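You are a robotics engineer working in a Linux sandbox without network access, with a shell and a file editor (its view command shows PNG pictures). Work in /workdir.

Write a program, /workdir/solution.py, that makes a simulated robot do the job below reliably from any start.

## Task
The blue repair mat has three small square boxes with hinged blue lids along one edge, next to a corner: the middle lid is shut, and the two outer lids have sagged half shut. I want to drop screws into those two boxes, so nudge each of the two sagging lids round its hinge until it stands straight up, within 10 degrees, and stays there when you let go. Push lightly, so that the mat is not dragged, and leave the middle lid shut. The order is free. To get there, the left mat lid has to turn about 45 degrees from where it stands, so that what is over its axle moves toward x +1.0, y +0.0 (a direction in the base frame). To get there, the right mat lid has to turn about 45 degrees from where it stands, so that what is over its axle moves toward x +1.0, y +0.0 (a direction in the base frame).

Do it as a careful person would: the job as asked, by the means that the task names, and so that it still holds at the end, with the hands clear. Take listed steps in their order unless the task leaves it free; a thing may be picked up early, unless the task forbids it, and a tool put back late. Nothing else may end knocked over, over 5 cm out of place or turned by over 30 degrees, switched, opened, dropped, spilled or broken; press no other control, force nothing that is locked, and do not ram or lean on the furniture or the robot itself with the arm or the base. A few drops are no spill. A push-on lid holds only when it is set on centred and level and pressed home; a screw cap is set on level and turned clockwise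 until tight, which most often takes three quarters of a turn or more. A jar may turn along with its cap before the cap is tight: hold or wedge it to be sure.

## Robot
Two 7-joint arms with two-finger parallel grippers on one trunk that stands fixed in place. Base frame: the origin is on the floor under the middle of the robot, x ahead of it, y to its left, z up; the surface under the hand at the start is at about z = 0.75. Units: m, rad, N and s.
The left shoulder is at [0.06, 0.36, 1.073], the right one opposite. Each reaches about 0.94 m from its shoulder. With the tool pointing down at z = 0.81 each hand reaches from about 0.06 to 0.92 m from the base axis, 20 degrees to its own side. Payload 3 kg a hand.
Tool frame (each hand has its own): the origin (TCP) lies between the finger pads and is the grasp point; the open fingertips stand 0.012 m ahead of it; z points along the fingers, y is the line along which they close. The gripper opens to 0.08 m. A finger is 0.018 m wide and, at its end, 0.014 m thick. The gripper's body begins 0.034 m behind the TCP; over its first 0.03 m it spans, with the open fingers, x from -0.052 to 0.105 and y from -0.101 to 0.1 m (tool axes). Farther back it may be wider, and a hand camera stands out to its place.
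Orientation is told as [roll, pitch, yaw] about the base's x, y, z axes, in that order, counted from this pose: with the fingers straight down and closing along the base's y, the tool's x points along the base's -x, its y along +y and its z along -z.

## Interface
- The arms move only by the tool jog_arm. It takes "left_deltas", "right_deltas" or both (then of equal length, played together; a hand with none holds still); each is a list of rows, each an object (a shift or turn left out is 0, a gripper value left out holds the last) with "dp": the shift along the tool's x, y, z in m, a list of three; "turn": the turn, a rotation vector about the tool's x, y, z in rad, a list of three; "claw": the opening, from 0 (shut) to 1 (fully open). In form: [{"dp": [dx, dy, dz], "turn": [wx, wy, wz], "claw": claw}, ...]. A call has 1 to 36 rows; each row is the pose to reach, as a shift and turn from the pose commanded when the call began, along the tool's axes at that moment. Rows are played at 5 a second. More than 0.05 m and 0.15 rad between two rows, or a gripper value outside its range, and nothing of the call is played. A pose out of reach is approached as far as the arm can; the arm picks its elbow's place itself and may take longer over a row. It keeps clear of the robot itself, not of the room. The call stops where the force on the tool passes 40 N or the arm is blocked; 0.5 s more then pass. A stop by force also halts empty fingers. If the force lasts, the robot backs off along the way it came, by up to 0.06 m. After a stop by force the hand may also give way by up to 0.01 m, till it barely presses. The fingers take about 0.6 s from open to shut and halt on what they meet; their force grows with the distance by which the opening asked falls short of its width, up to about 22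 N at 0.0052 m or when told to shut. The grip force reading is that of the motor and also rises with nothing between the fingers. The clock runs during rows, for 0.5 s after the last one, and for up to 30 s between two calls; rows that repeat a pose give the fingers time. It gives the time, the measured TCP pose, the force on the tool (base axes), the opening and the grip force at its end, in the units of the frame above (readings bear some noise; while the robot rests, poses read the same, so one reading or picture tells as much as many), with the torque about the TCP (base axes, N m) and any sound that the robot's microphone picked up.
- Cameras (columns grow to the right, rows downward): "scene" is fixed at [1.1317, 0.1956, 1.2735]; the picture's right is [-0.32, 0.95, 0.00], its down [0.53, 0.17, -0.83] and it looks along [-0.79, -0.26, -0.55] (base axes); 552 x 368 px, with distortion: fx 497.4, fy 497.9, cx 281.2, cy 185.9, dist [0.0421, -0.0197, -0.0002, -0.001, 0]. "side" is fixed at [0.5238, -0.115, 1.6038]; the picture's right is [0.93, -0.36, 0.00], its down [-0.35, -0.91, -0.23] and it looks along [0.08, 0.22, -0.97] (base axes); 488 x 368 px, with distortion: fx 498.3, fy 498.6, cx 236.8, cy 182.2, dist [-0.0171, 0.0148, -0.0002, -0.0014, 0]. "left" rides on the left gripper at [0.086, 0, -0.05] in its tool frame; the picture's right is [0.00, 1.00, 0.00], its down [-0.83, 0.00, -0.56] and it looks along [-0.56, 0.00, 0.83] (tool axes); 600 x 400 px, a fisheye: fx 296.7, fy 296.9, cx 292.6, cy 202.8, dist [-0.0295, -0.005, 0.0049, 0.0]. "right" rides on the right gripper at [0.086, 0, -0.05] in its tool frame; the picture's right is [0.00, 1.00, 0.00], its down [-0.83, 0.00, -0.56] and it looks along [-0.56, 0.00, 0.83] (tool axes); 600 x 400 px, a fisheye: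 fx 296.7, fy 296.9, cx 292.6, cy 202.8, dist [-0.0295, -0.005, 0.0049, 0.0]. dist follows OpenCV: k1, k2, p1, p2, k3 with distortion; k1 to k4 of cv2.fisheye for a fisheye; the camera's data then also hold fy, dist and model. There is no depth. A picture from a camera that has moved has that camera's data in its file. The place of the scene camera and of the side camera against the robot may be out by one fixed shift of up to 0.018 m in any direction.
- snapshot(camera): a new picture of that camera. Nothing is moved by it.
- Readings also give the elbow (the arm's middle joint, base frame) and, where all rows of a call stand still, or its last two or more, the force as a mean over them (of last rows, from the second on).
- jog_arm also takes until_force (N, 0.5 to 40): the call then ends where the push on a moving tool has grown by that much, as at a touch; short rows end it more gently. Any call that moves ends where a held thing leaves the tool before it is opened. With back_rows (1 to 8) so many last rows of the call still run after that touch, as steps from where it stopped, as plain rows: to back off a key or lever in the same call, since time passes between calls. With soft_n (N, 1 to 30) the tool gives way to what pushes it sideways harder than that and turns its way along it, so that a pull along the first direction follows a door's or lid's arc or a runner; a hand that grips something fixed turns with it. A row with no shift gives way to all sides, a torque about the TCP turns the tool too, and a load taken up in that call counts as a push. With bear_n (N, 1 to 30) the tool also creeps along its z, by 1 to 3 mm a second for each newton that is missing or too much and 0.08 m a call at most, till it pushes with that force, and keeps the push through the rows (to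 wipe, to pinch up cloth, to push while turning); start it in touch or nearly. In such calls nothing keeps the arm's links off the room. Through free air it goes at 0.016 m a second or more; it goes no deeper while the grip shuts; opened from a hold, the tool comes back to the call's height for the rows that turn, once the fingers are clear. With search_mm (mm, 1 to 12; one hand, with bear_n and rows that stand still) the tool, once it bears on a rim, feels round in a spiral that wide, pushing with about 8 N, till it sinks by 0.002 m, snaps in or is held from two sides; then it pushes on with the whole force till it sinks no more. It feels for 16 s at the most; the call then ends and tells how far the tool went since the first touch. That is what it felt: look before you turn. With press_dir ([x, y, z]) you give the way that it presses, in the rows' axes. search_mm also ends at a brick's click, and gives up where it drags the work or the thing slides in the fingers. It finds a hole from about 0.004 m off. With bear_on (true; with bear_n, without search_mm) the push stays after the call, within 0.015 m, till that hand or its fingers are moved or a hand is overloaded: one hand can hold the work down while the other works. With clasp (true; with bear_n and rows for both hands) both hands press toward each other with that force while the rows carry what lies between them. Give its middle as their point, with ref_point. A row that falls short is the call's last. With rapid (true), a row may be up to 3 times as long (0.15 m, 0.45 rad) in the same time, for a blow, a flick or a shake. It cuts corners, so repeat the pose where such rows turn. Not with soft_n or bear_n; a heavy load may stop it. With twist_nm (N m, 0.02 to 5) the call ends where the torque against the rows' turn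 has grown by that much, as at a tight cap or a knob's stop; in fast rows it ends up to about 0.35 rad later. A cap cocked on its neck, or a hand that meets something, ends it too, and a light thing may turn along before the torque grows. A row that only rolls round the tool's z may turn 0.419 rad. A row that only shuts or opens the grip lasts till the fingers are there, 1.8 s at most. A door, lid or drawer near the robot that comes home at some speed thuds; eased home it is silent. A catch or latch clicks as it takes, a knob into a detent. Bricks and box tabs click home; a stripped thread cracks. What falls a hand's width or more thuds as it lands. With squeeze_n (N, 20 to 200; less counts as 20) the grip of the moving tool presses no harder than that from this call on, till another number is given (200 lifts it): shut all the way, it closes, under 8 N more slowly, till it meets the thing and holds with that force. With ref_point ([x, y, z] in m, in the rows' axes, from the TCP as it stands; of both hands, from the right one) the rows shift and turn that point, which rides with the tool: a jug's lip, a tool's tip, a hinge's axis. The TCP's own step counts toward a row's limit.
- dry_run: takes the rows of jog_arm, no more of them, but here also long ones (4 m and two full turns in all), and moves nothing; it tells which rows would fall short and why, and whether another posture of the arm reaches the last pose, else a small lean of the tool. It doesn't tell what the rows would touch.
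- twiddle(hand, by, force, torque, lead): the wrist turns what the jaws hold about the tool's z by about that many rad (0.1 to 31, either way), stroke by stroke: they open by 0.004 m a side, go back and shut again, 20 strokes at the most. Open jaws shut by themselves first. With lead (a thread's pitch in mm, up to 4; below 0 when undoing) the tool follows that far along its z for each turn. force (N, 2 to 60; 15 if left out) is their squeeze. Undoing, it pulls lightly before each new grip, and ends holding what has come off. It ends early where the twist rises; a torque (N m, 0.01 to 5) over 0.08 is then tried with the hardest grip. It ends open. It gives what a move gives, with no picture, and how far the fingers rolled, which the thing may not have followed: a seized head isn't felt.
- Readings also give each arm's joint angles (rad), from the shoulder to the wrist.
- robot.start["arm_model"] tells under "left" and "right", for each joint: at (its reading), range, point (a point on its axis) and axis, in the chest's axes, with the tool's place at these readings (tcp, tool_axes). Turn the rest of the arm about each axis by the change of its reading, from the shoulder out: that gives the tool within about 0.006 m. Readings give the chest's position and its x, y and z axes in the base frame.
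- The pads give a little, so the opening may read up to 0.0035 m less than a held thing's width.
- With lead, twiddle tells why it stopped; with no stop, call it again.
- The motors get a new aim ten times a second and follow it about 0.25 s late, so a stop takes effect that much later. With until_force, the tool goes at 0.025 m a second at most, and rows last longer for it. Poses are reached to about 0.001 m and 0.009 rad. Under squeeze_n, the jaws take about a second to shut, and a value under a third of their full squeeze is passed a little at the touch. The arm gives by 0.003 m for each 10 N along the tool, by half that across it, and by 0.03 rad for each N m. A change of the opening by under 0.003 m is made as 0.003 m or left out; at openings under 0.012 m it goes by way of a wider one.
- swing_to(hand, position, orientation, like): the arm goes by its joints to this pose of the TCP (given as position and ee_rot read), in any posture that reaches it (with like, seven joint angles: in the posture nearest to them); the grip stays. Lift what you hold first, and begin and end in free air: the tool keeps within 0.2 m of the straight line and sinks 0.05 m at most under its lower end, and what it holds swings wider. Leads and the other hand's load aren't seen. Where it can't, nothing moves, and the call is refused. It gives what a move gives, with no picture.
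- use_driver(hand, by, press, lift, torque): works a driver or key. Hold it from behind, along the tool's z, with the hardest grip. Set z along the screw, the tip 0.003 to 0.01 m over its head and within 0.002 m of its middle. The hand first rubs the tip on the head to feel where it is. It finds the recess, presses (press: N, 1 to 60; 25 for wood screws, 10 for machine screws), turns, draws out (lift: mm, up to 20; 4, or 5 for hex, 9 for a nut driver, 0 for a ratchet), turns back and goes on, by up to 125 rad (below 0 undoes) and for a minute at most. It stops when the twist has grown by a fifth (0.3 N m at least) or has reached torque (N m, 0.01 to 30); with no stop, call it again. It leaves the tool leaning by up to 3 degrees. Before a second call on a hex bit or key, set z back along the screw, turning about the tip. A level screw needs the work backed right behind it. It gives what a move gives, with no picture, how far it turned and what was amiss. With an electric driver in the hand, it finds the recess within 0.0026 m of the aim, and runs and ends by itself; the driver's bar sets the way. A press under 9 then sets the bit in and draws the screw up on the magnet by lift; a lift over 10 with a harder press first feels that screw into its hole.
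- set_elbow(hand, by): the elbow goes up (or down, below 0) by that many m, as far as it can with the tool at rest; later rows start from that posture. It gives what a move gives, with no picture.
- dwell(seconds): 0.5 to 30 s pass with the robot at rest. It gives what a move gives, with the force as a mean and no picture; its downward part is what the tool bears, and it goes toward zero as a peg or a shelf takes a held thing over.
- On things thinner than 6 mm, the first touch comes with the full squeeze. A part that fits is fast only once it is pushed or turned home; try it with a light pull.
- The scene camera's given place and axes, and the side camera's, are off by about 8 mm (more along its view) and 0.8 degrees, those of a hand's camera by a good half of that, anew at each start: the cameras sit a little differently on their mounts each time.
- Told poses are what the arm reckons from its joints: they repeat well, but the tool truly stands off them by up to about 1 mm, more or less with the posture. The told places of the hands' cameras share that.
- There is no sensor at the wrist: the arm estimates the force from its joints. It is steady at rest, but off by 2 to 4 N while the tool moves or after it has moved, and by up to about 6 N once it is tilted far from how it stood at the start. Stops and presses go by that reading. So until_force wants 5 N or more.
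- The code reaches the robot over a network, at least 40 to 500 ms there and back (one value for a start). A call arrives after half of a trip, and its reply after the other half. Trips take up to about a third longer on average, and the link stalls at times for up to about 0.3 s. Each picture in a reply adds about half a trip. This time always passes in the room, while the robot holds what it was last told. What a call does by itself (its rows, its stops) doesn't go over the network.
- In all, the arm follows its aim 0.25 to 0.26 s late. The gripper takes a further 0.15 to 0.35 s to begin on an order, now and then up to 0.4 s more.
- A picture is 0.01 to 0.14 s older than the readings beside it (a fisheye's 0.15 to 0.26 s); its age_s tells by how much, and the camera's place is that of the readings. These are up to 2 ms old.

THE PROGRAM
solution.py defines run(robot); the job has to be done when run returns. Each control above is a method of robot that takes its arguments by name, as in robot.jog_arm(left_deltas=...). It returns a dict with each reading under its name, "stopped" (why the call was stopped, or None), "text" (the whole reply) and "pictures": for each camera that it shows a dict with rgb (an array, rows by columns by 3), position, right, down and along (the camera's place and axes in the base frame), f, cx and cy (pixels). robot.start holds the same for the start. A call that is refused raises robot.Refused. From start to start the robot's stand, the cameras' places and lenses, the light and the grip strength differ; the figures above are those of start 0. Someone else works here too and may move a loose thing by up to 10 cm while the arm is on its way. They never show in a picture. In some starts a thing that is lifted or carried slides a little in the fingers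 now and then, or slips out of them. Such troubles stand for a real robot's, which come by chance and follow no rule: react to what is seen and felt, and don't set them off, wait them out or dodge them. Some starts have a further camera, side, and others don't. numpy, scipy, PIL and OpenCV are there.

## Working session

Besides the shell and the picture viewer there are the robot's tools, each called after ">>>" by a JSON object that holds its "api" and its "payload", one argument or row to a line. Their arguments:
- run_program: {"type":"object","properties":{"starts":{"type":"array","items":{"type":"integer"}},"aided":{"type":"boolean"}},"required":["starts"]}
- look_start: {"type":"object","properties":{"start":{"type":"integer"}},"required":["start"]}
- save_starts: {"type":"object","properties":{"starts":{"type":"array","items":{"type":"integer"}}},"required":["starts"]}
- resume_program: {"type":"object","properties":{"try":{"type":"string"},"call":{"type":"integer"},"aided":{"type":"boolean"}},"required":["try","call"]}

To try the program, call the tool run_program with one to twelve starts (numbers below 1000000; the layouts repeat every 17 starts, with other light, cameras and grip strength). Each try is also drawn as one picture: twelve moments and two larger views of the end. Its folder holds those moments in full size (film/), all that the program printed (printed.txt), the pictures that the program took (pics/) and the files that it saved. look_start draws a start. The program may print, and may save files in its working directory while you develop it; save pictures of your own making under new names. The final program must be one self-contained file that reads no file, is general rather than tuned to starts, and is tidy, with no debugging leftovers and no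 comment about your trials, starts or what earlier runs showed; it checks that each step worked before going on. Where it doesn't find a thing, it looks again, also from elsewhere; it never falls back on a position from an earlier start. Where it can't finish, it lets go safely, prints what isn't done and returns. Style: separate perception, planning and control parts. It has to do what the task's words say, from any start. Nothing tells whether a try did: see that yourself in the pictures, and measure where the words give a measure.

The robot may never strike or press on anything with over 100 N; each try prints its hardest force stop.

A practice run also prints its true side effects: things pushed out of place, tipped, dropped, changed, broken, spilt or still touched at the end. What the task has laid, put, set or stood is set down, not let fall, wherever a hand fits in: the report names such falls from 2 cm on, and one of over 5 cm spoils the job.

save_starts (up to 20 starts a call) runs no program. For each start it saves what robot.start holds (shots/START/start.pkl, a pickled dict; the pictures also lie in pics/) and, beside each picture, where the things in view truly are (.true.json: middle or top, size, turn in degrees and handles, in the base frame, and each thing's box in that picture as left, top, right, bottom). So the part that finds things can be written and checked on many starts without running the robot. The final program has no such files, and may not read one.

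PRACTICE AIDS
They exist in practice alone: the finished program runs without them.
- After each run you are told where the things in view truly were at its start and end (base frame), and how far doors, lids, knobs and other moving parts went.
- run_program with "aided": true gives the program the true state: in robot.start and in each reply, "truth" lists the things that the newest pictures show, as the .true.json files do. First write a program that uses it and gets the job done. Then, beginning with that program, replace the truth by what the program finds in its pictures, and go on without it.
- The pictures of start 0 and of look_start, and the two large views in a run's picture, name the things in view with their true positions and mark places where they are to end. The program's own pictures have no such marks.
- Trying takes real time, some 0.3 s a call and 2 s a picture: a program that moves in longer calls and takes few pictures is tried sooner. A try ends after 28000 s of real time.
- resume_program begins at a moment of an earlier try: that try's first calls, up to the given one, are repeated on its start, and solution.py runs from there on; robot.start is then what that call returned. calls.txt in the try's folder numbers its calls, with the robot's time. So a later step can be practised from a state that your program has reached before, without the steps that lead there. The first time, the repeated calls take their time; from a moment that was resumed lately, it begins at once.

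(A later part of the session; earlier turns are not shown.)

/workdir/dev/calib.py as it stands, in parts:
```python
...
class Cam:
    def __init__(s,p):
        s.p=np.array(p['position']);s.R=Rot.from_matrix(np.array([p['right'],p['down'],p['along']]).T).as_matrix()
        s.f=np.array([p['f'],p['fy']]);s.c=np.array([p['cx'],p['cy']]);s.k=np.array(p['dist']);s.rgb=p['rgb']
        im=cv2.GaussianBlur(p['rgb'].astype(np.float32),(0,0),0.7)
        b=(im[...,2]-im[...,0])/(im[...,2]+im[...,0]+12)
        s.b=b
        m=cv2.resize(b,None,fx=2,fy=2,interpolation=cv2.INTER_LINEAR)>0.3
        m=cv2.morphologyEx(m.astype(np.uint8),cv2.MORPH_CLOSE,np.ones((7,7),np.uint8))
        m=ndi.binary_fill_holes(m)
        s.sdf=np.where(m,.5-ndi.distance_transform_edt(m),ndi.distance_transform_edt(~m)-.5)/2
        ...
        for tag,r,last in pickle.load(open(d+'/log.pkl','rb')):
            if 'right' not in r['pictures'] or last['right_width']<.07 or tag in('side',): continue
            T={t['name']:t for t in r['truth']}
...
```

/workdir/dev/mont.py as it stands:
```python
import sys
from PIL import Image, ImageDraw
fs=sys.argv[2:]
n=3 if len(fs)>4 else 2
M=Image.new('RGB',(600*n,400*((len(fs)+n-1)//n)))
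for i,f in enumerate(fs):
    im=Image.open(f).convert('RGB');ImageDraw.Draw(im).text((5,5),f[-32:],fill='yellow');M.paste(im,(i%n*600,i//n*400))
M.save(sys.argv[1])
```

View /tmp/m.png

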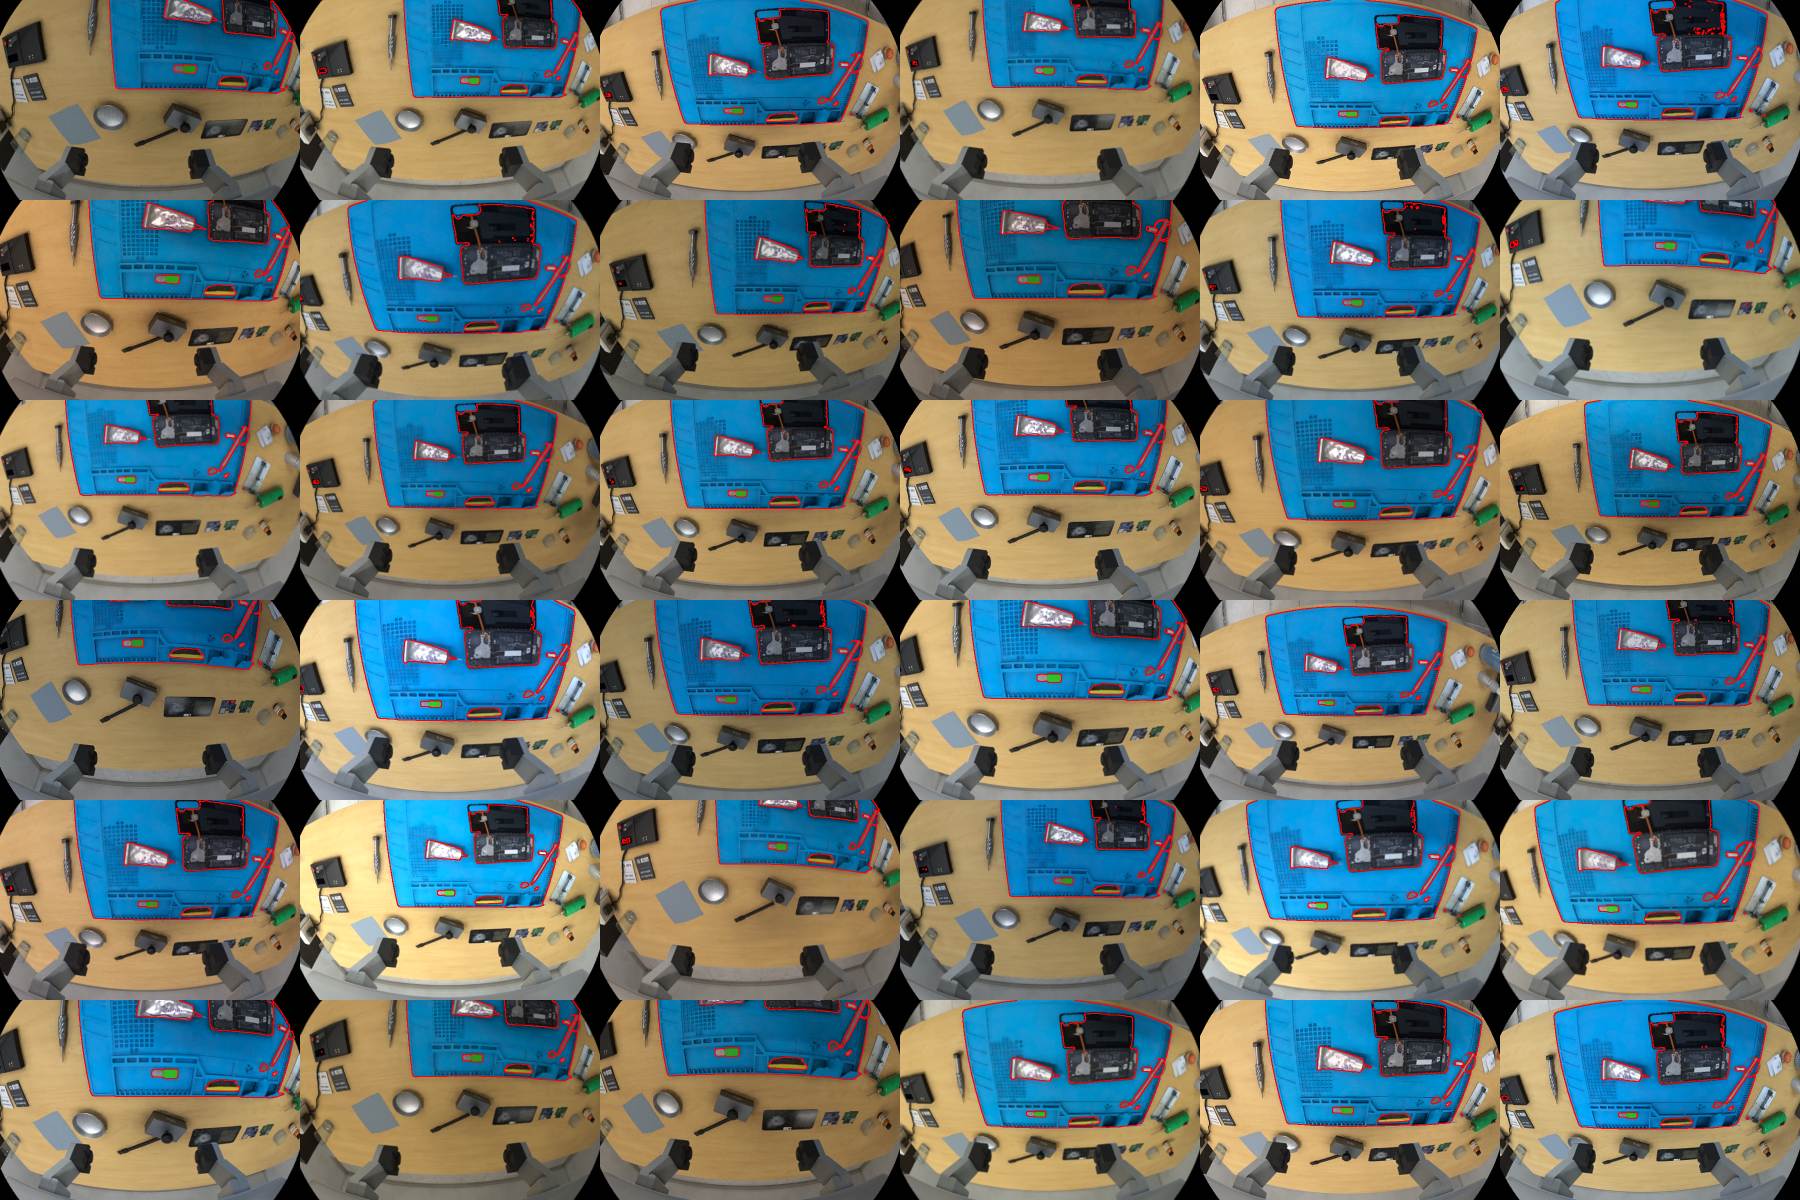

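```bash
cd /workdir; cat > solution.py <<'E'
"""Stand the two sagging lids of the blue repair mat upright.

The mat is found by its colour. A hand camera then looks at the lids from the
robot's side, where they stand out against the bench, and a model of the mat's
corner is fitted to that outline. The shut fingers carry each lid round its
hinge; after every stroke the lid is let go and its angle is measured again.

Mat frame: origin on the hinge of the middle lid, x out over the hinged edge,
y along the hinges toward the corner, z up. A lid's angle is 0 when it is shut.
"""
from dataclasses import dataclass, field, replace

import cv2
import numpy as np
from scipy import ndimage
from scipy.optimize import least_squares
from scipy.spatial.transform import Rotation

# The things, in metres.
BENCH_Z = 0.75
MAT_DEPTH, MAT_WIDTH = 0.300, 0.461
HINGE_HEIGHT = 0.009
CORNER_Y = 0.0834
LID_Y = {"right": -0.0421, "left": 0.0421}
LID_WIDTH, LID_THICKNESS = 0.0404, 0.003
PLATE_LENGTH, LID_LENGTH, TAB_WIDTH = 0.0459, 0.0509, 0.0155
UPRIGHT = np.radians(90)

# The hand, in its tool frame.
TOOL_DOWN = np.diag([-1.0, 1.0, -1.0])
CAMERA_IN_TOOL = np.array([0.086, 0.0, -0.05])
FINGER_REACH, FINGER_HALF_WIDTH = 0.012, 0.009


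def turn(axis, angle):
    return Rotation.from_euler(axis, angle).as_matrix()


# --------------------------------------------------------------- perception

BLUENESS = 0.33
FISHEYE_RIM = 1.0           # rad off the axis; the picture is black beyond it
FINGER_SLOPE = 0.25         # the fingers may hide what is seen lower than this
MIN_POINTS = 8
POSE_SPREAD = np.array([0.02, 0.02, 0.004, 0.1])
MOUNT_SPREAD = np.array([0.004] * 3 + [0.006] * 3)
PIXEL_NOISE = 4.0           # per outline point; neighbours err together


@dataclass(frozen=True)
class Scene:
    """The mat's frame, the lids' angles and the hand camera's mounting error."""
    origin: np.ndarray
    yaw: float
    angles: dict = field(default_factory=dict)
    mount: np.ndarray = field(default_factory=lambda: np.zeros(6))

    def to_base(self, points):
        return np.asarray(points) @ turn("z", self.yaw).T + self.origin

    def to_mat(self, points):
        return (np.asarray(points) - self.origin) @ turn("z", self.yaw)


class Picture:
    """A picture with its camera, reduced to what has the blue of the mat."""

    def __init__(self, data):
        self.position = np.array(data["position"], float)
        self.axes = np.array([data["right"], data["down"], data["along"]], float).T
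        self.focal = np.array([data["f"], data.get("fy", data["f"])])
        self.centre = np.array([data["cx"], data["cy"]])
        self.dist = np.array(data.get("dist", np.zeros(5)), float)
        self.fisheye = data.get("model") == "fisheye"
        rgb = cv2.GaussianBlur(np.asarray(data["rgb"], np.float32), (0, 0), 0.7)
        red, green, blue = cv2.split(rgb)
        self.blue = ((blue - red) / (blue + red + 12) > BLUENESS) & (blue > 0.9 * green)
        solid = cv2.morphologyEx(self.blue.astype(np.uint8), cv2.MORPH_CLOSE, np.ones((3, 3)))
        solid = ndimage.binary_fill_holes(solid)
        self.outline_map = np.where(solid, 0.5 - ndimage.distance_transform_edt(solid),
                                    ndimage.distance_transform_edt(~solid) - 0.5)

    def project(self, points, mount):
        """Pixels of base-frame points, and which of them lie in the usable field."""
        local = (points - self.position) @ self.axes - mount[:3]
        local = local @ Rotation.from_rotvec(mount[3:]).as_matrix()
        radius = np.maximum(np.hypot(local[:, 0], local[:, 1]), 1e-9)
        off_axis = np.arctan2(radius, local[:, 2])
        if self.fisheye:
            seen = (off_axis < FISHEYE_RIM) & (local[:, 1] < FINGER_SLOPE * local[:, 2])
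            ideal, terms = off_axis, self.dist[:4]
        else:
            seen = off_axis < np.pi / 4
            ideal, terms = np.tan(np.minimum(off_axis, np.pi / 4)), self.dist[[0, 1, 4]]
        bent = ideal * np.polyval([*terms[::-1], 1.0], ideal ** 2)
        pixels = local[:, :2] * (bent / radius)[:, None] * self.focal + self.centre
        inside = (pixels >= 2) & (pixels <= np.array(self.blue.shape[::-1]) - 3)
        return pixels, seen & inside.all(axis=1)

    def votes(self, points, mount):
        """For each point: 1 where it shows blue, -1 where not, 0 out of view."""
        pixels, seen = self.project(points, mount)
        columns, rows = np.rint(pixels[seen]).astype(int).T
        votes = np.zeros(len(points))
        votes[seen] = np.where(self.blue[rows, columns], 1.0, -1.0)
        return votes

    def off_outline(self, points, mount):
        """Signed distance in pixels from each point to the outline of the blue."""
        pixels, _ = self.project(points, mount)
        return ndimage.map_coordinates(self.outline_map, pixels[:, ::-1].T, order=1, mode="nearest")


def find_mat(pictures):
    """Roughly place the mat's rectangle on the blue of the bench, or give None."""
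    cell, half = 0.004, 200
    middle = np.array([0.55, 0.0])
    cells = np.moveaxis(np.mgrid[-half:half + 1, -half:half + 1], 0, -1).reshape(-1, 2)
    points = np.column_stack([middle + cell * cells, np.full(len(cells), BENCH_Z + 0.006)])
    votes = sum(picture.votes(points, np.zeros(6)) for picture in pictures)
    votes = np.sign(votes).reshape(2 * half + 1, -1).astype(np.float32)
    window = (round(MAT_WIDTH / cell) | 1, round(MAT_DEPTH / cell) | 1)
    fits = []
    for yaw in np.radians(np.arange(-45, 45.1, 1.5)):
        warp = cv2.getRotationMatrix2D((half, half), -np.degrees(yaw), 1.0)
        turned = cv2.warpAffine(votes, warp, votes.shape)
        cover = cv2.blur(turned, window, borderType=cv2.BORDER_CONSTANT)
        fits.append((cover.max(), yaw, np.unravel_index(cover.argmax(), cover.shape)))
    cover, yaw, index = max(fits)
    if cover < 0.15:
        return None
    hinge = cell * (np.array(index) - half) + [MAT_DEPTH / 2, MAT_WIDTH / 2 - CORNER_Y]
    return Scene(turn("z", yaw) @ [*hinge, 0] + [*middle, BENCH_Z + HINGE_HEIGHT], yaw)


def polyline(*corners, spacing=0.002):
    """Evenly spread points along straight pieces."""
    return np.vstack([np.linspace(a, b, round(np.linalg.norm(np.subtract(b, a)) / spacing) + 1)[1:]
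                      for a, b in zip(corners, corners[1:])])


def half_lid_outline(side):
    """One half of a lid's free edge as (distance from the hinge, offset along it)."""
    plate, tab = side * LID_WIDTH / 2, side * TAB_WIDTH / 2
    return polyline((0, plate), (PLATE_LENGTH, plate), (PLATE_LENGTH, tab),
                    (0.25 * PLATE_LENGTH + 0.75 * LID_LENGTH, 0.6 * tab), (LID_LENGTH, 0))


LID_OUTLINE = np.vstack([half_lid_outline(-1), half_lid_outline(1)])
LID_FACE = np.array([(r, v) for r in np.arange(0.001, PLATE_LENGTH, 0.0015)
                     for v in np.linspace(-0.4, 0.4, 9) * LID_WIDTH])
MAT_EDGES = {
    "hinged edge": polyline((0, -0.16, -0.0018), (0, -0.07, -0.0018)),
    "middle lid": polyline((0, -0.018, 0.0005), (0, 0.016, 0.0005)),
    "side edge": polyline((-0.11, CORNER_Y, -0.005), (-0.03, CORNER_Y, -0.005)),
}


def on_lid(shape, lid, angle):
    """Mat-frame places of points given in the plane of a lid."""
    reach, offset = shape.T
    return np.column_stack([-reach * np.cos(angle), LID_Y[lid] + offset, reach * np.sin(angle)])


def over_bench(points, eye):
    """Which mat-frame points have the bench behind them rather than the mat."""
    stretch = eye[2] / np.maximum(eye[2] - points[:, 2], 1e-6)
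    return eye[0] + stretch * (points[:, 0] - eye[0]) > 0.005


def search_angle(scene, lid, pictures):
    """The angle at which a lid best explains the blue beyond the mat's edge, or None."""
    def support(angle):
        points, total = on_lid(LID_FACE, lid, angle), 0.0
        for picture in pictures:
            eye = scene.to_mat(picture.position)
            facing = -(eye[0] * np.sin(angle) + eye[2] * np.cos(angle)) / np.linalg.norm(eye)
            votes = picture.votes(scene.to_base(points), scene.mount) * over_bench(points, eye)
            total += max(facing, 0.0) * votes.mean()
        return total

    best, angle = max((support(angle), angle) for angle in np.radians(np.arange(20, 151, 2)))
    return angle if best > 0.03 else None


def outline_parts(scene):
    """The model's outline, part by part, in the mat frame."""
    lids = {lid: on_lid(LID_OUTLINE, lid, angle) for lid, angle in scene.angles.items()}
    return {**MAT_EDGES, **lids}


def visible_outline(scene, picture):
    """For each part, which of its points this picture should show against the bench."""
    eye, visible = scene.to_mat(picture.position), {}
    for name, points in outline_parts(scene).items():
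        seen = picture.project(scene.to_base(points), scene.mount)[1]
        visible[name] = seen & over_bench(points, eye) if name in LID_Y else seen
    return visible


def misfits(scene, picture, visible):
    """For each part, how many pixels its visible points lie off the pictured outline."""
    return {name: picture.off_outline(scene.to_base(points[visible[name]]), scene.mount)
            for name, points in outline_parts(scene).items()}


def agrees(scene, picture, tolerance=3.0):
    """Whether the picture shows the mat and its lids where the scene has them."""
    parts = misfits(scene, picture, visible_outline(scene, picture))
    shares = [np.mean(np.abs(part) < tolerance) for part in parts.values() if len(part) >= MIN_POINTS]
    return len(shares) >= 2 and min(shares) > 0.55


def refine(guess, pictures, scales, calibrate):
    """Fit the outline to the pictures, discounting misfits beyond each scale in turn."""
    lids = list(guess.angles)

    def varied(z):
        pose = z[:4] * POSE_SPREAD
        angles = {lid: guess.angles[lid] + 0.3 * step for lid, step in zip(lids, z[4:])}
        mount = z[-6:] * MOUNT_SPREAD if calibrate else guess.mount
        return Scene(guess.origin + pose[:3], guess.yaw + pose[3], angles, mount)

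    def residuals(z, visible, scale):
        scene = varied(z)
        errors = np.concatenate([part for picture, shown in zip(pictures, visible)
                                 for part in misfits(scene, picture, shown).values()])
        softened = np.sign(errors) * scale * np.sqrt(np.log1p((errors / scale) ** 2))
        return np.concatenate([softened / PIXEL_NOISE, z])

    z = np.zeros(4 + len(lids) + 6 * calibrate)
    for scale in scales:
        visible = [visible_outline(varied(z), picture) for picture in pictures]
        z = least_squares(residuals, z, args=(visible, scale), method="lm", max_nfev=15 * len(z)).x
    return varied(z)


def fit_scene(guess, pictures, calibrate=False):
    """Measure the mat and both lids in close pictures; None if they do not bear it out.

    Calibrating the camera's mount needs pictures from differently turned hands.
    """
    placed = refine(replace(guess, angles={}), pictures, (10, 3), calibrate)
    angles = {lid: search_angle(placed, lid, pictures) for lid in LID_Y}
    if None in angles.values():
        return None
    start = replace(placed, origin=np.append(placed.origin[:2], guess.origin[2]), angles=angles)
    scene = refine(start, pictures, (6, 2, 1), calibrate)
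    return scene if all(agrees(scene, picture) for picture in pictures) else None


# ----------------------------------------------------------------- planning

# Camera place in the mat frame, then the hand's forward lean and yaw in degrees.
OVERVIEW = ((-0.15, -0.02, 0.25), 0, 0)
LOW_VIEW = ((-0.17, 0.0, 0.09), 25, 0)
STEEP_VIEW = ((-0.08, 0.0, 0.14), 0, 0)
SLANT_VIEWS = (((-0.08, -0.07, 0.14), 0, 40), ((-0.13, 0.06, 0.12), 20, -30))
LOOKOUTS = ((0.45, 0.2), (0.62, 0.1), (0.55, 0.45))     # ahead, and to the hand's own side
TRAVEL_Z = BENCH_Z + 0.38
PARKING_Y = 0.42

GOOD_ENOUGH = np.radians(3.5)
TOLERANCE = np.radians(10)
LEAN = np.radians(10)       # keeps the lid's edge from wedging against the fingers
OVERLAP = 0.016             # how far the fingertips reach down past the lid's edge
LOWEST_TIP = 0.011
HOVER_TIP = 0.075
STAND_OFF = 0.012
RUN_UP = np.radians(12)
ARC_STEP = np.radians(3)
MAX_BIAS = 0.010


@dataclass(frozen=True)
class Stroke:
    """Tool poses for one nudge; way is 1 to open the lid farther, -1 to bring it back."""
    way: int
    hover: tuple
    entry: tuple
    arc: list
    back_off: np.ndarray


def tool_axes(yaw, lean):
    return turn("z", yaw) @ turn("y", -lean) @ TOOL_DOWN


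def view_pose(scene, view, lift=0.0):
    """The tool pose that gives the hand camera this view of the lids."""
    eye, lean, yaw = view
    axes = tool_axes(scene.yaw + np.radians(yaw), np.radians(lean))
    return scene.to_base(eye) + [0, 0, lift] - axes @ CAMERA_IN_TOOL, axes


def side_of(hand):
    return 1 if hand == "left" else -1


def lookout_pose(hand, ahead, aside):
    return np.array([ahead, side_of(hand) * aside, TRAVEL_Z]), TOOL_DOWN


def parking_path(hand, pose):
    """Straight up over everything on the bench, then out to the hand's own side."""
    (x, y, z), axes = pose
    high = max(z, TRAVEL_Z)
    aside = side_of(hand) * max(side_of(hand) * y, PARKING_Y)
    return [(np.array([x, y, high]), axes), (np.array([x, aside, high]), axes)]


def fingertip_at(angle, way):
    """Mat-frame x and z of the fingertips' leading edge when they touch a lid at this angle."""
    edge_x, edge_z = -LID_LENGTH * np.cos(angle), LID_LENGTH * np.sin(angle)
    z = max(edge_z - OVERLAP, LOWEST_TIP)
    by_flank = edge_x + (edge_z - z) * np.tan(LEAN)
    by_tip = -z / np.tan(angle)
    return way * (min(way * by_flank, way * by_tip) - LID_THICKNESS / 2), z


def plan_stroke(scene, lid, bias):
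    """Follow the arc of the lid's edge, so that the fingers need not slide on it."""
    angle = scene.angles[lid]
    way = 1 if angle < UPRIGHT else -1
    axes = tool_axes(scene.yaw, LEAN)
    tip_from_tcp = axes @ [-way * FINGER_HALF_WIDTH, 0, FINGER_REACH]

    def pose(x, z):
        return scene.to_base([x + bias[way], LID_Y[lid], z]) - tip_from_tcp, axes

    first = angle - way * RUN_UP
    count = int(np.ceil(abs(UPRIGHT - first) / ARC_STEP)) + 1
    tips = [fingertip_at(a, way) for a in np.linspace(first, UPRIGHT, count)]
    entry_x, entry_z = tips[0][0] - way * STAND_OFF, tips[0][1]
    return Stroke(way, pose(entry_x, HOVER_TIP), pose(entry_x, entry_z), [pose(*tip) for tip in tips],
                  turn("z", scene.yaw) @ [-way * STAND_OFF, 0, 0])


def corrected_bias(bias, way, reached):
    """Shift later strokes by as much as the last one fell short of upright."""
    shortfall = fingertip_at(UPRIGHT, way)[0] - fingertip_at(reached, way)[0]
    return {**bias, way: float(np.clip(bias[way] + shortfall, -MAX_BIAS, MAX_BIAS))}


# ------------------------------------------------------------------ control

ROW_SHIFT, ROW_TURN, MAX_ROWS = 0.035, 0.12, 36
ARRIVED = 0.005
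LIGHT_TOUCH = 7.0           # N
SURVEY_TRIES = 4
STROKES_PER_LID = 6


class Unfinished(Exception):
    """The job cannot go on."""


class Hand:
    """One arm with its fingers shut, moved through base-frame poses."""

    def __init__(self, robot, name):
        self.robot, self.name, self.reading = robot, name, robot.start

    @property
    def pose(self):
        axes = Rotation.from_euler("xyz", self.reading[f"{self.name}_ee_rot"]).as_matrix() @ TOOL_DOWN
        return np.array(self.reading[f"{self.name}_position"], float), axes

    def move(self, *poses, claw=None, **options):
        """Go through the poses and settle; True if the last one was reached unhindered."""
        steps = [self.pose]
        for position, axes in poses:
            here, here_axes = steps[-1]
            shift, spin = position - here, Rotation.from_matrix(here_axes.T @ axes).as_rotvec()
            count = int(max(np.linalg.norm(shift) / ROW_SHIFT, np.linalg.norm(spin) / ROW_TURN)) + 1
            steps += [(here + part * shift, here_axes @ Rotation.from_rotvec(part * spin).as_matrix())
                      for part in np.arange(1, count + 1) / count]
        steps = steps[1:] + [steps[-1]] * 2
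        for first in range(0, len(steps), MAX_ROWS):
            rows = [self._row(step, claw) for step in steps[first:first + MAX_ROWS]]
            self.reading = self.robot.jog_arm(**{f"{self.name}_deltas": rows}, **options)
            if self.reading["stopped"]:
                return False
        return np.linalg.norm(self.pose[0] - steps[-1][0]) < ARRIVED

    def _row(self, step, claw):
        here, axes = self.pose
        row = {"dp": (axes.T @ (step[0] - here)).tolist(),
               "turn": Rotation.from_matrix(axes.T @ step[1]).as_rotvec().tolist()}
        return row if claw is None else {**row, "claw": claw}

    def rise_to(self, z):
        position, axes = self.pose
        return position[2] > z - ARRIVED or self.move((np.append(position[:2], z), axes))


class Job:
    """Look, nudge, let go and look again until both lids stand."""

    def __init__(self, robot):
        self.robot = robot
        self.fixed_cameras = [name for name in robot.start["pictures"] if name not in ("left", "right")]
        self.rough = find_mat([Picture(data) for data in robot.start["pictures"].values()])
        mat_is_left = self.rough and self.rough.to_base([0, CORNER_Y - MAT_WIDTH / 2, 0])[1] > 0
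        self.hand = Hand(robot, "left" if mat_is_left else "right")
        self.idle = Hand(robot, "right" if mat_is_left else "left")
        self.scene = None
        self.bias = {1: 0.0, -1: 0.0}

    def work(self):
        for pose in parking_path(self.idle.name, self.idle.pose):
            if not self.idle.move(pose):
                raise Unfinished("the other hand could not make room")
        self.survey()
        strokes = dict.fromkeys(LID_Y, 0)
        while due := [lid for lid in LID_Y
                      if self.lean_of(lid) > GOOD_ENOUGH and strokes[lid] < STROKES_PER_LID]:
            strokes[due[0]] += 1
            self.nudge(due[0])

    def lean_of(self, lid):
        return abs(self.scene.angles[lid] - UPRIGHT)

    def picture(self, camera):
        return Picture(self.robot.snapshot(camera=camera)["pictures"][camera])

    def look_from(self, pose):
        self.hand.move(pose, claw=0.0)
        return self.picture(self.hand.name)

    def search_mat(self):
        """Look for the mat with the fixed cameras, then from above the bench."""
        pictures = [self.picture(camera) for camera in self.fixed_cameras]
        found = find_mat(pictures) if pictures else None
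        for lookout in LOOKOUTS:
            if found is None:
                self.hand.rise_to(TRAVEL_Z)
                pictures.append(self.look_from(lookout_pose(self.hand.name, *lookout)))
                found = find_mat(pictures)
        if found is None:
            raise Unfinished("the blue mat was not found")
        return found

    def survey(self):
        """Measure the mat, the lids and the camera's mount afresh."""
        rough, self.scene = self.scene or self.rough, None
        for attempt in range(SURVEY_TRIES):
            rough = rough or self.search_mat()
            overview = self.look_from(view_pose(rough, OVERVIEW))
            rough = find_mat([overview])
            if rough:
                views = (STEEP_VIEW, SLANT_VIEWS[attempt % 2], LOW_VIEW)
                pictures = [self.look_from(view_pose(rough, view, 0.005 * attempt)) for view in views]
                self.scene = fit_scene(rough, pictures, calibrate=True)
                if self.scene:
                    return
                self.hand.move(view_pose(rough, OVERVIEW))
            rough = None
        raise Unfinished("the lids could not be made out")

    def nudge(self, lid):
        """One stroke on a lid, then a measurement with the fingers off it."""
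        stroke = plan_stroke(self.scene, lid, self.bias)
        if not self.hand.move(stroke.hover):
            return
        if not agrees(self.scene, self.picture(self.hand.name)):
            self.survey()
            return
        scene, self.scene = self.scene, None
        whole = (self.hand.move(stroke.entry, until_force=LIGHT_TOUCH)
                 and self.hand.move(*stroke.arc, until_force=LIGHT_TOUCH))
        position, axes = self.hand.pose
        self.hand.move((position + stroke.back_off, axes))
        if not self.hand.rise_to(stroke.hover[0][2]):
            raise Unfinished("the hand could not rise clear of the lids")
        pictures = [self.look_from(view_pose(scene, view)) for view in (STEEP_VIEW, LOW_VIEW)]
        self.scene = fit_scene(scene, pictures)
        if self.scene is None or np.linalg.norm(self.scene.origin - scene.origin) > ARRIVED:
            self.rough = scene
            self.survey()
        elif whole:
            self.bias = corrected_bias(self.bias, stroke.way, self.scene.angles[lid])

    def withdraw(self):
        try:
            self.hand.rise_to(BENCH_Z + 0.22)
        except self.robot.Refused as refusal:
            print(f"Not done: the hand could not be raised ({refusal}).")

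    def report(self):
        for lid in LID_Y:
            if self.scene is None:
                print(f"Not done: the {lid} lid has not been seen standing upright.")
            else:
                verdict = "Done" if self.lean_of(lid) < TOLERANCE else "Not done"
                print(f"{verdict}: the {lid} lid stands at {np.degrees(self.scene.angles[lid]):.1f} degrees.")


def run(robot):
    job = Job(robot)
    try:
        job.work()
    except (Unfinished, robot.Refused) as reason:
        print(f"Stopped: {reason}.")
    finally:
        job.withdraw()
    job.report()
E
cat > dev/offline.py <<'E'
import sys,pickle,json,glob,time,numpy as np
sys.path.insert(0,'/workdir')
import solution as S
np.set_printoptions(precision=1,suppress=True)
if 'coarse' in sys.argv:
  for s in range(37):
    d=pickle.load(open(f'shots/{s}/start.pkl','rb'))
    th={}
    for f in glob.glob(f'shots/{s}/pics/*.true.json'):
        for t in json.load(open(f))['things']: th[t['name']]=t
    m=(np.array(th['left mat lid']['pivot'])+th['right mat lid']['pivot'])/2
    P={k:S.Picture(v) for k,v in d['pictures'].items()};o=[]
    for ks in (list(P),['scene','left','right'],['scene'],['right']):
        t=time.time();r=S.find_mat([P[k] for k in ks])
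        o.append(str(None if r is None else np.r_[(r.origin-m)[:2]*1000,np.degrees(r.yaw)]).ljust(22))
    print(s,*o,round(time.time()-t,2))
if 'fine' in sys.argv:
  for d in sorted(glob.glob('runs/003_*')):
    V={}
    for tag,r,last in pickle.load(open(d+'/log.pkl','rb')):
        T={t['name']:t for t in r['truth']}
        if tag=='push': continue
        V.setdefault(tag,[]).append((S.Picture(r['pictures']['right']),[T['right mat lid']['now'],T['left mat lid']['now']]))
        m=(np.array(T['left mat lid']['pivot'])+T['right mat lid']['pivot'])/2
    def show(tag,r,a=None):
        if r is None: print(d,tag,None);return
        print(d,tag,(r.origin-m)*1000,round(np.degrees(r.yaw),2),np.degrees(list(r.angles.values()))-(a if a else 0),r.mount*1000,round(time.time()-t,2))
    t=time.time();r=S.find_mat([V['high'][0][0]]);show('rough',r)
    for ks in ([('steep',0),('lowR',0),('low',0)],[('steep',2),('steepR',0),('low',1)],[('steep',2),('steepL',0),('low',1)],[('steep',2),('steepR',0),('steepL',0),('low',1)]):
        t=time.time();f=S.fit_scene(r,[V[k][i][0] for k,i in ks],True);show(str([k for k,_ in ks]),f,V[ks[0][0]][ks[0][1]][1])
        if f and ks[0][1]==0:
            t=time.time();show('  remeasure',S.fit_scene(f,[V['steep'][2][0],V['low'][1][0]]),V['low'][1][1])
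E
python3 dev/offline.py coarse fine
```

```text
0 [ 3.  -0.9  0. ]       [ 3.  -0.9  0. ]       [ 3.  -0.9  0. ]       [-1.   7.1  0. ]       0.09
1 [ 1.  -5.4  0. ]       [ 1.  -5.4  0. ]       [ 1.  -9.4  0. ]       [ 5.  -5.4  0. ]       0.08
2 [-3.   0.6  0. ]       [-3.  -3.4  0. ]       [ -3.  -15.4   0. ]    [1.  0.6 0. ]          0.09
3 [ 7.  -1.4  0. ]       [ 3.  -1.4  0. ]       [11.  -5.4  0. ]       [-1.  -1.4  0. ]       0.08
4 [ 1.  -0.9  0. ]       [5.  7.1 0. ]          [9.  7.1 0. ]          [ 1.  -4.9  0. ]       0.08
5 [1.  1.1 0. ]          [1.  1.1 0. ]          [1.  1.1 0. ]          [5.  1.1 0. ]          0.08
6 [7.  3.1 0. ]          [3.  3.1 0. ]          [7.  3.1 0. ]          [-5.   7.1  0. ]       0.08
7 [ 9.4 -4.  -1.5]       [5.  3.1 0. ]          [ 1.  -0.9  0. ]       [5.  3.1 0. ]          0.09
8 [5.  8.6 0. ]          [  5.  -11.4   0. ]    [5.  0.6 0. ]          [  9.  -11.4   0. ]    0.08
9 [-1.  -0.9  0. ]       [-1.  -4.9  0. ]       [ -1.  -16.9   0. ]    [-1.   3.1  0. ]       0.07
10 [5.  3.1 0. ]          [13.5 -0.1 -1.5]       [13.   7.1  0. ]       [ 1.  -0.9  0. ]       0.07
11 [5.  1.1 0. ]          [5.  1.1 0. ]          [33.   5.1  0. ]       [5.  1.1 0. ]          0.08
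12 [-7.   3.1  0. ]       [-11.    3.1   0. ]    [-11.    3.1   0. ]    [-7.  -0.9  0. ]       0.07
13 [ 1.  -2.9  0. ]       [ 1.  -2.9  0. ]       [ 5.  -6.9  0. ]       [ 1.  -2.9  0. ]       0.08
14 [1.  1.1 0. ]          [1.  1.1 0. ]          [ 1.  -6.9  0. ]       [1.  1.1 0. ]          0.08
15 [1.  4.6 0. ]          [1.  0.6 0. ]          [1.  0.6 0. ]          [1.  0.6 0. ]          0.08
16 [ 1.  -2.9  0. ]       [ 1.  -2.9  0. ]       [ 1.  -2.9  0. ]       [ 5.  -2.9  0. ]       0.09
17 [-5.   2.6  0. ]       [-5.   2.6  0. ]       [-5.   6.6  0. ]       [-5.   2.6  0. ]       0.08
18 [1.  3.1 0. ]          [1.  3.1 0. ]          [5.  3.1 0. ]          [ 1.4 -3.8 -1.5]       0.08
19 [5.  0.6 0. ]          [5.  0.6 0. ]          [ 9.6 11.7  1.5]       [1.  0.6 0. ]          0.15
20 [-5.   2.6  0. ]       [-1.   2.6  0. ]       [-9.   2.6  0. ]       [-5.   2.6  0. ]       0.09
21 [1.  7.1 0. ]          [-27.    3.1   0. ]    [-27.    7.1   0. ]    [1.  3.1 0. ]          0.08
22 [ 1.  -2.9  0. ]       [5.  1.1 0. ]          None                   [1.  1.1 0. ]          0.08
23 [-9.  -0.9  0. ]       [-5.  -0.9  0. ]       [-21.  -24.9   0. ]    [ 3.  -0.9  0. ]       0.08
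24 [1.  3.1 0. ]          [1.  3.1 0. ]          [  1.1 -11.8  -1.5]    [5.  3.1 0. ]          0.08
25 [5.  4.6 0. ]          [5.  4.6 0. ]          [21.   8.6  0. ]       [-3.  -3.4  0. ]       0.07
26 [ 3.  -0.9  0. ]       [ 3.  -0.9  0. ]       [ 3.  -0.9  0. ]       [-0.7 -5.  -1.5]       0.08
27 [-3.  -1.4  0. ]       [-19.   -9.4   0. ]    [-19.  -13.4   0. ]    [-3.   2.6  0. ]       0.08
28 [-7.   1.1  0. ]       [-19.   -2.9   0. ]    [-19.  -18.9   0. ]    [-3.   1.1  0. ]       0.08
29 [ 5.  -1.4  0. ]       [ 5.  -5.4  0. ]       [ 5.  -5.4  0. ]       [ 5.  -5.4  0. ]       0.08
30 [-3.  -2.9  0. ]       [-7.  -2.9  0. ]       [-11.  -14.9   0. ]    [ 1.  -2.9  0. ]       0.08
31 [1.  8.6 0. ]          [1.  8.6 0. ]          [ 1.5 15.5  1.5]       [ 1.  -3.4  0. ]       0.07
32 [ 1.  17.1  0. ]       [1.  9.1 0. ]          [ 1.  13.1  0. ]       [1.  5.1 0. ]          0.08
33 None                   None                   None                   [-3.   1.1  0. ]       0.08
34 [-1.  -0.9  0. ]       [-1.  -0.9  0. ]       [-1.  -0.9  0. ]       [-0.8 -9.  -1.5]       0.07
35 [-7.   3.1  0. ]       [-7.  -0.9  0. ]       [-7.  -4.9  0. ]       [ 1.3 -7.8 -1.5]       0.08
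36 [ 5.  -2.9  0. ]       [ 1.  -6.9  0. ]       [  5.  -14.9   0. ]    [ 1.  -6.9  0. ]       0.08
runs/003_start3 rough [-1.  -1.4  0. ] 0.0 [] [0. 0. 0. 0. 0. 0.] 0.08
runs/003_start3 ['steep', 'lowR', 'low'] [-0.3  0.2 -0.2] 0.31 [0.6 0.7] [ 1.5  0.5 -0.1 -1.2  1.6  3.1] 0.48
runs/003_start3   remeasure [-0.3  0.  -0.1] 0.31 [1.3 0.8] [ 1.5  0.5 -0.1 -1.2  1.6  3.1] 0.2
runs/003_start3 ['steep', 'steepR', 'low'] [ 0.5 -1.4 -0.1] 0.34 [1.6 0.3] [0.4 1.3 0.7 0.8 0.7 1.2] 0.56
runs/003_start3 ['steep', 'steepL', 'low'] [ 0.3 -1.2 -0.1] 0.4 [1.6 0.4] [ 0.5  1.   0.5 -0.2  1.1  1.2] 0.52
runs/003_start3 ['steep', 'steepR', 'steepL', 'low'] [ 0.4 -1.2 -0.1] 0.32 [1.6 0.3] [0.5 1.1 0.6 0.5 0.9 1.4] 0.74
runs/003_start5 rough [5.  1.1 0. ] 0.0 [] [0. 0. 0. 0. 0. 0.] 0.08
runs/003_start5 ['steep', 'lowR', 'low'] [0.1 0.7 0.9] 0.1 [0.4 0.5] [ 1.7 -3.7  1.9 -1.7  1.  -0.1] 0.79
runs/003_start5   remeasure [-0.3  0.5  1.2] 0.15 [ 0.7 -0.1] [ 1.7 -3.7  1.9 -1.7  1.  -0.1] 0.25
runs/003_start5 ['steep', 'steepR', 'low'] [-0.5 -0.1  1. ] 0.17 [0.9 0.5] [ 0.8 -3.5  1.9  0.9  2.1 -0.6] 0.83
runs/003_start5 ['steep', 'steepL', 'low'] [0.4 0.  1.7] 0.14 [ 0.8 -0.1] [ 1.  -2.5  2.2  0.9  1.9 -0.4] 0.65
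runs/003_start5 ['steep', 'steepR', 'steepL', 'low'] [-0.2  0.   1.2] 0.09 [1.  0.4] [ 0.7 -3.   2.1  1.7  2.8  0.3] 1.02
runs/003_start7 rough [ 5.  -0.9  0. ] 0.0 [] [0. 0. 0. 0. 0. 0.] 0.11
runs/003_start7 ['steep', 'lowR', 'low'] [ 0.1  0.5 -0.3] -0.36 [0.6 0.9] [ 1.3 -4.6 -6.   1.8 -1.1 -4. ] 0.59
runs/003_start7   remeasure [-0.4  0.5 -0.2] -0.3 [0.9 0.2] [ 1.3 -4.6 -6.   1.8 -1.1 -4. ] 0.19
runs/003_start7 ['steep', 'steepR', 'low'] [-0.3  0.4 -0.6] -0.44 [1.  0.3] [ 1.2 -4.7 -5.3  2.  -0.8 -1.5] 0.62
runs/003_start7 ['steep', 'steepL', 'low'] [-0.8 -1.1 -1. ] -0.41 [0.9 0.2] [-0.1 -5.3 -5.4  2.5 -1.6 -2.1] 0.6
runs/003_start7 ['steep', 'steepR', 'steepL', 'low'] [-0.4 -0.4 -1.1] -0.34 [0.8 0.2] [ 0.8 -5.4 -5.2  1.3 -2.4 -2.8] 0.81
```

```bash
cd /workdir; python3 dev/mont.py /tmp/m.png shots/33/pics/000_{scene,side,left}.png shots/22/pics/000_scene.png shots/21/pics/000_scene.png shots/11/pics/000_scene.png
```

```text
(no output)
```

View /tmp/m.png

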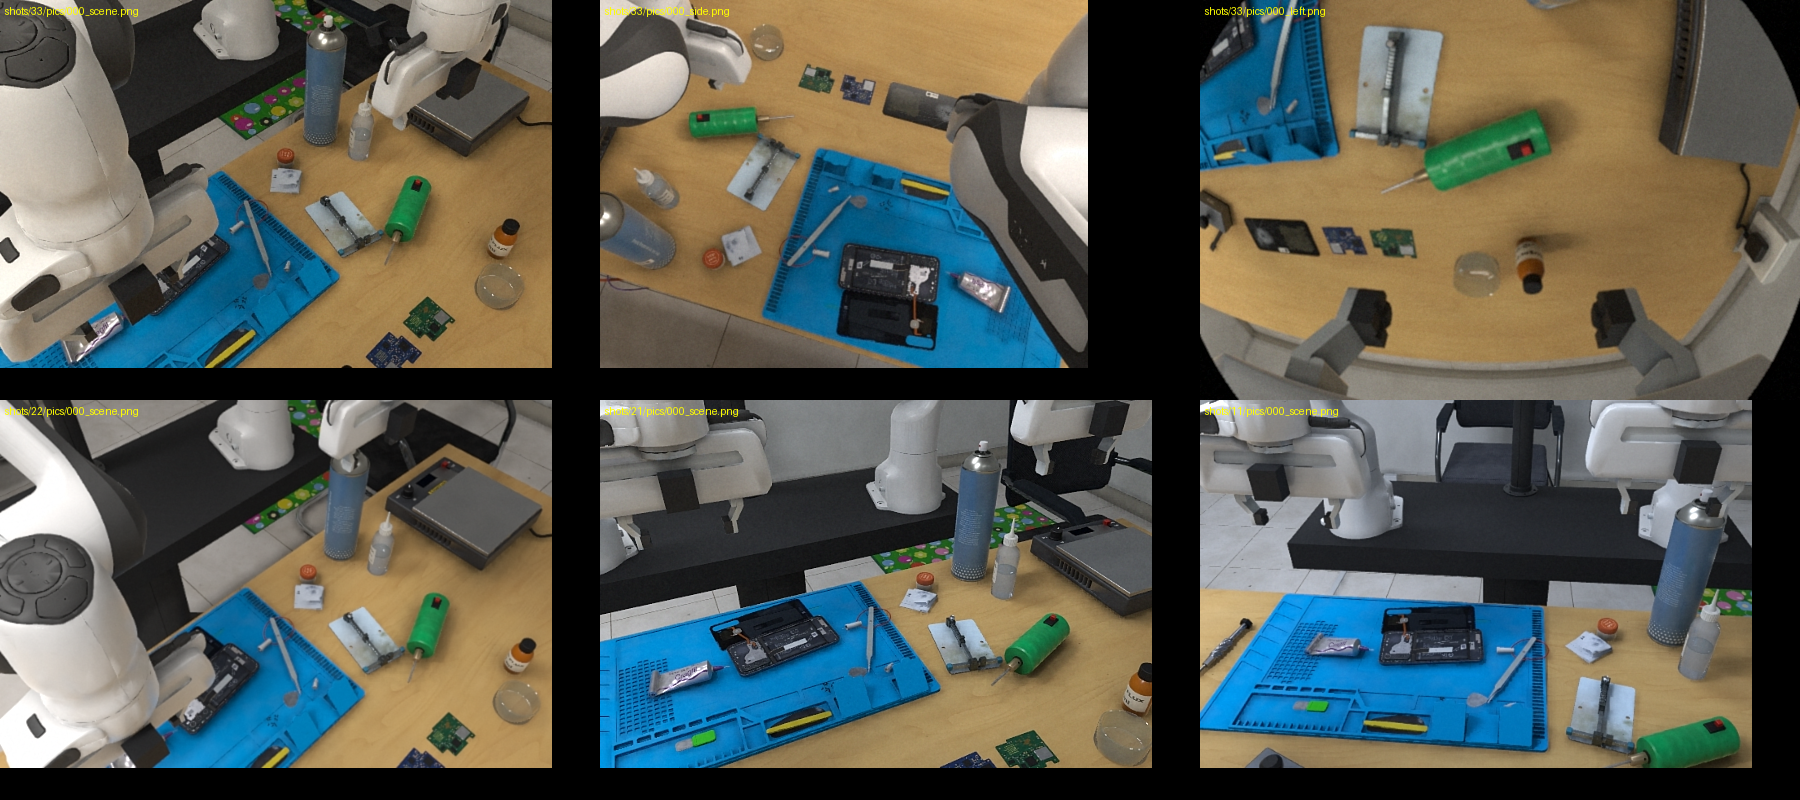

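```bash
cd /workdir; python3 - <<'E'
s=open('solution.py').read()
s=s.replace('''    votes = sum(picture.votes(points, np.zeros(6)) for picture in pictures)
    votes = np.sign(votes).reshape(2 * half + 1, -1).astype(np.float32)
''','''    votes = np.array([picture.votes(points, np.zeros(6)) for picture in pictures])
    # An arm may hide the mat from one camera, so blue counts for more than its absence.
    votes = np.where(votes.max(axis=0) > 0, 1.0, 0.25 * votes.min(axis=0))
    votes = votes.reshape(2 * half + 1, -1).astype(np.float32)
''')
s=s.replace("if cover < 0.15:","if cover < 0.12:")
s=s.replace("OVERVIEW = ((-0.15, -0.02, 0.25), 0, 0)","OVERVIEW = ((-0.19, -0.03, 0.32), 0, 0)")
open('solution.py','w').write(s)
E
cp solution.py dev/main.py
cat > dev/hooks.py <<'E'


# ---- development hooks
import pickle
_run=run
def run(robot):
    log=[];last={}
    class Spy:
        Refused=robot.Refused;start=robot.start
        def jog_arm(s,**k):
            d=robot.jog_arm(**k);h='right' if 'right_deltas' in k else 'left'
            if 'until_force' in k or d['stopped']: print('  jog',len(k[h+'_deltas']),d[h+'_position'],d[h+'_ft_force'],d['stopped'],d['time_s'])
            return d
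        def snapshot(s,**k):
            d=robot.snapshot(**k);log.append(d)
            last.update({t['name']:t for t in d.get('truth',[]) or []});return d
    g=globals();fs=g['fit_scene']
    def fit(guess,pics,calibrate=False):
        r=fs(guess,pics,calibrate)
        if r is None: print('FIT None');return r
        o='FIT cal=%d origin %s yaw %.2f angles %s'%(calibrate,r.origin.round(4),np.degrees(r.yaw),np.degrees(list(r.angles.values())).round(1))
        if last:
            m=(np.array(last['left mat lid']['pivot'])+last['right mat lid']['pivot'])/2
            o+=' true %s err mm %s'%([last[n+' mat lid']['now'] for n in LID_Y],((r.origin-m)*1000).round(1))
        print(o);return r
    g['fit_scene']=fit
    if 'TWEAK' in g: g['TWEAK'](g,robot)
    try: _run(Spy())
    finally: g['fit_scene']=fs;pickle.dump(log,open('log.pkl','wb'))
E
python3 dev/offline.py coarse | awk 'NR==12||NR>21'; cat dev/main.py dev/hooks.py > solution.py
```

```text
11 [33.   5.1  0. ]       [33.   5.1  0. ]       [33.   5.1  0. ]       [5.  1.1 0. ]          0.07
21 [1.  7.1 0. ]          [1.  7.1 0. ]          [-27.   11.1   0. ]    [1.  3.1 0. ]          0.07
22 [-3.   1.1  0. ]       [5.  5.1 0. ]          [-4.9 80.5 22.5]       [5.  1.1 0. ]          0.08
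23 [-13.2 -24.7  -1.5]    [-21.  -24.9   0. ]    [-21.  -24.9   0. ]    [ 3.  -0.9  0. ]       0.08
24 [1.  3.1 0. ]          [1.  3.1 0. ]          [ 1.3 -7.8 -1.5]       [5.  3.1 0. ]          0.08
25 [13.   8.6  0. ]       [17.   4.6  0. ]       [21.   8.6  0. ]       [-3.  -3.4  0. ]       0.08
26 [ 3.  -0.9  0. ]       [ 3.  -0.9  0. ]       [ 3.  -0.9  0. ]       [-1.   7.1  0. ]       0.07
27 [-15.   -9.4   0. ]    [-19.  -13.4   0. ]    [-19.  -13.4   0. ]    [1.  2.6 0. ]          0.08
28 [-19.  -18.9   0. ]    [-19.  -18.9   0. ]    [-19.  -18.9   0. ]    [1.  1.1 0. ]          0.07
29 [5.  2.6 0. ]          [ 5.  -5.4  0. ]       [ 5.  -5.4  0. ]       [ 5.  -5.4  0. ]       0.08
30 [-3.  -2.9  0. ]       [-3.  -2.9  0. ]       [-11.  -14.9   0. ]    [ 1.  -2.9  0. ]       0.08
31 [1.  8.6 0. ]          [5.  8.6 0. ]          [ 1.5 15.5  1.5]       [ 1.  -3.4  0. ]       0.08
32 [ 1.  17.1  0. ]       [ 1.  13.1  0. ]       [ 1.  13.1  0. ]       [1.  5.1 0. ]          0.07
33 [1.  1.1 0. ]          [5.  1.1 0. ]          [31.2 58.5 13.5]       [1.  1.1 0. ]          0.07
34 [-1.  -0.9  0. ]       [-1.  -0.9  0. ]       [-1.  -0.9  0. ]       [-1.  -0.9  0. ]       0.07
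35 [-7.  -0.9  0. ]       [-3.  -0.9  0. ]       [-6.7 -7.6 -1.5]       [ 1.  -4.9  0. ]       0.08
36 [13.   1.1  0. ]       [5.  1.1 0. ]          [  5.  -14.9   0. ]    [ 1.  -6.9  0. ]       0.07
```

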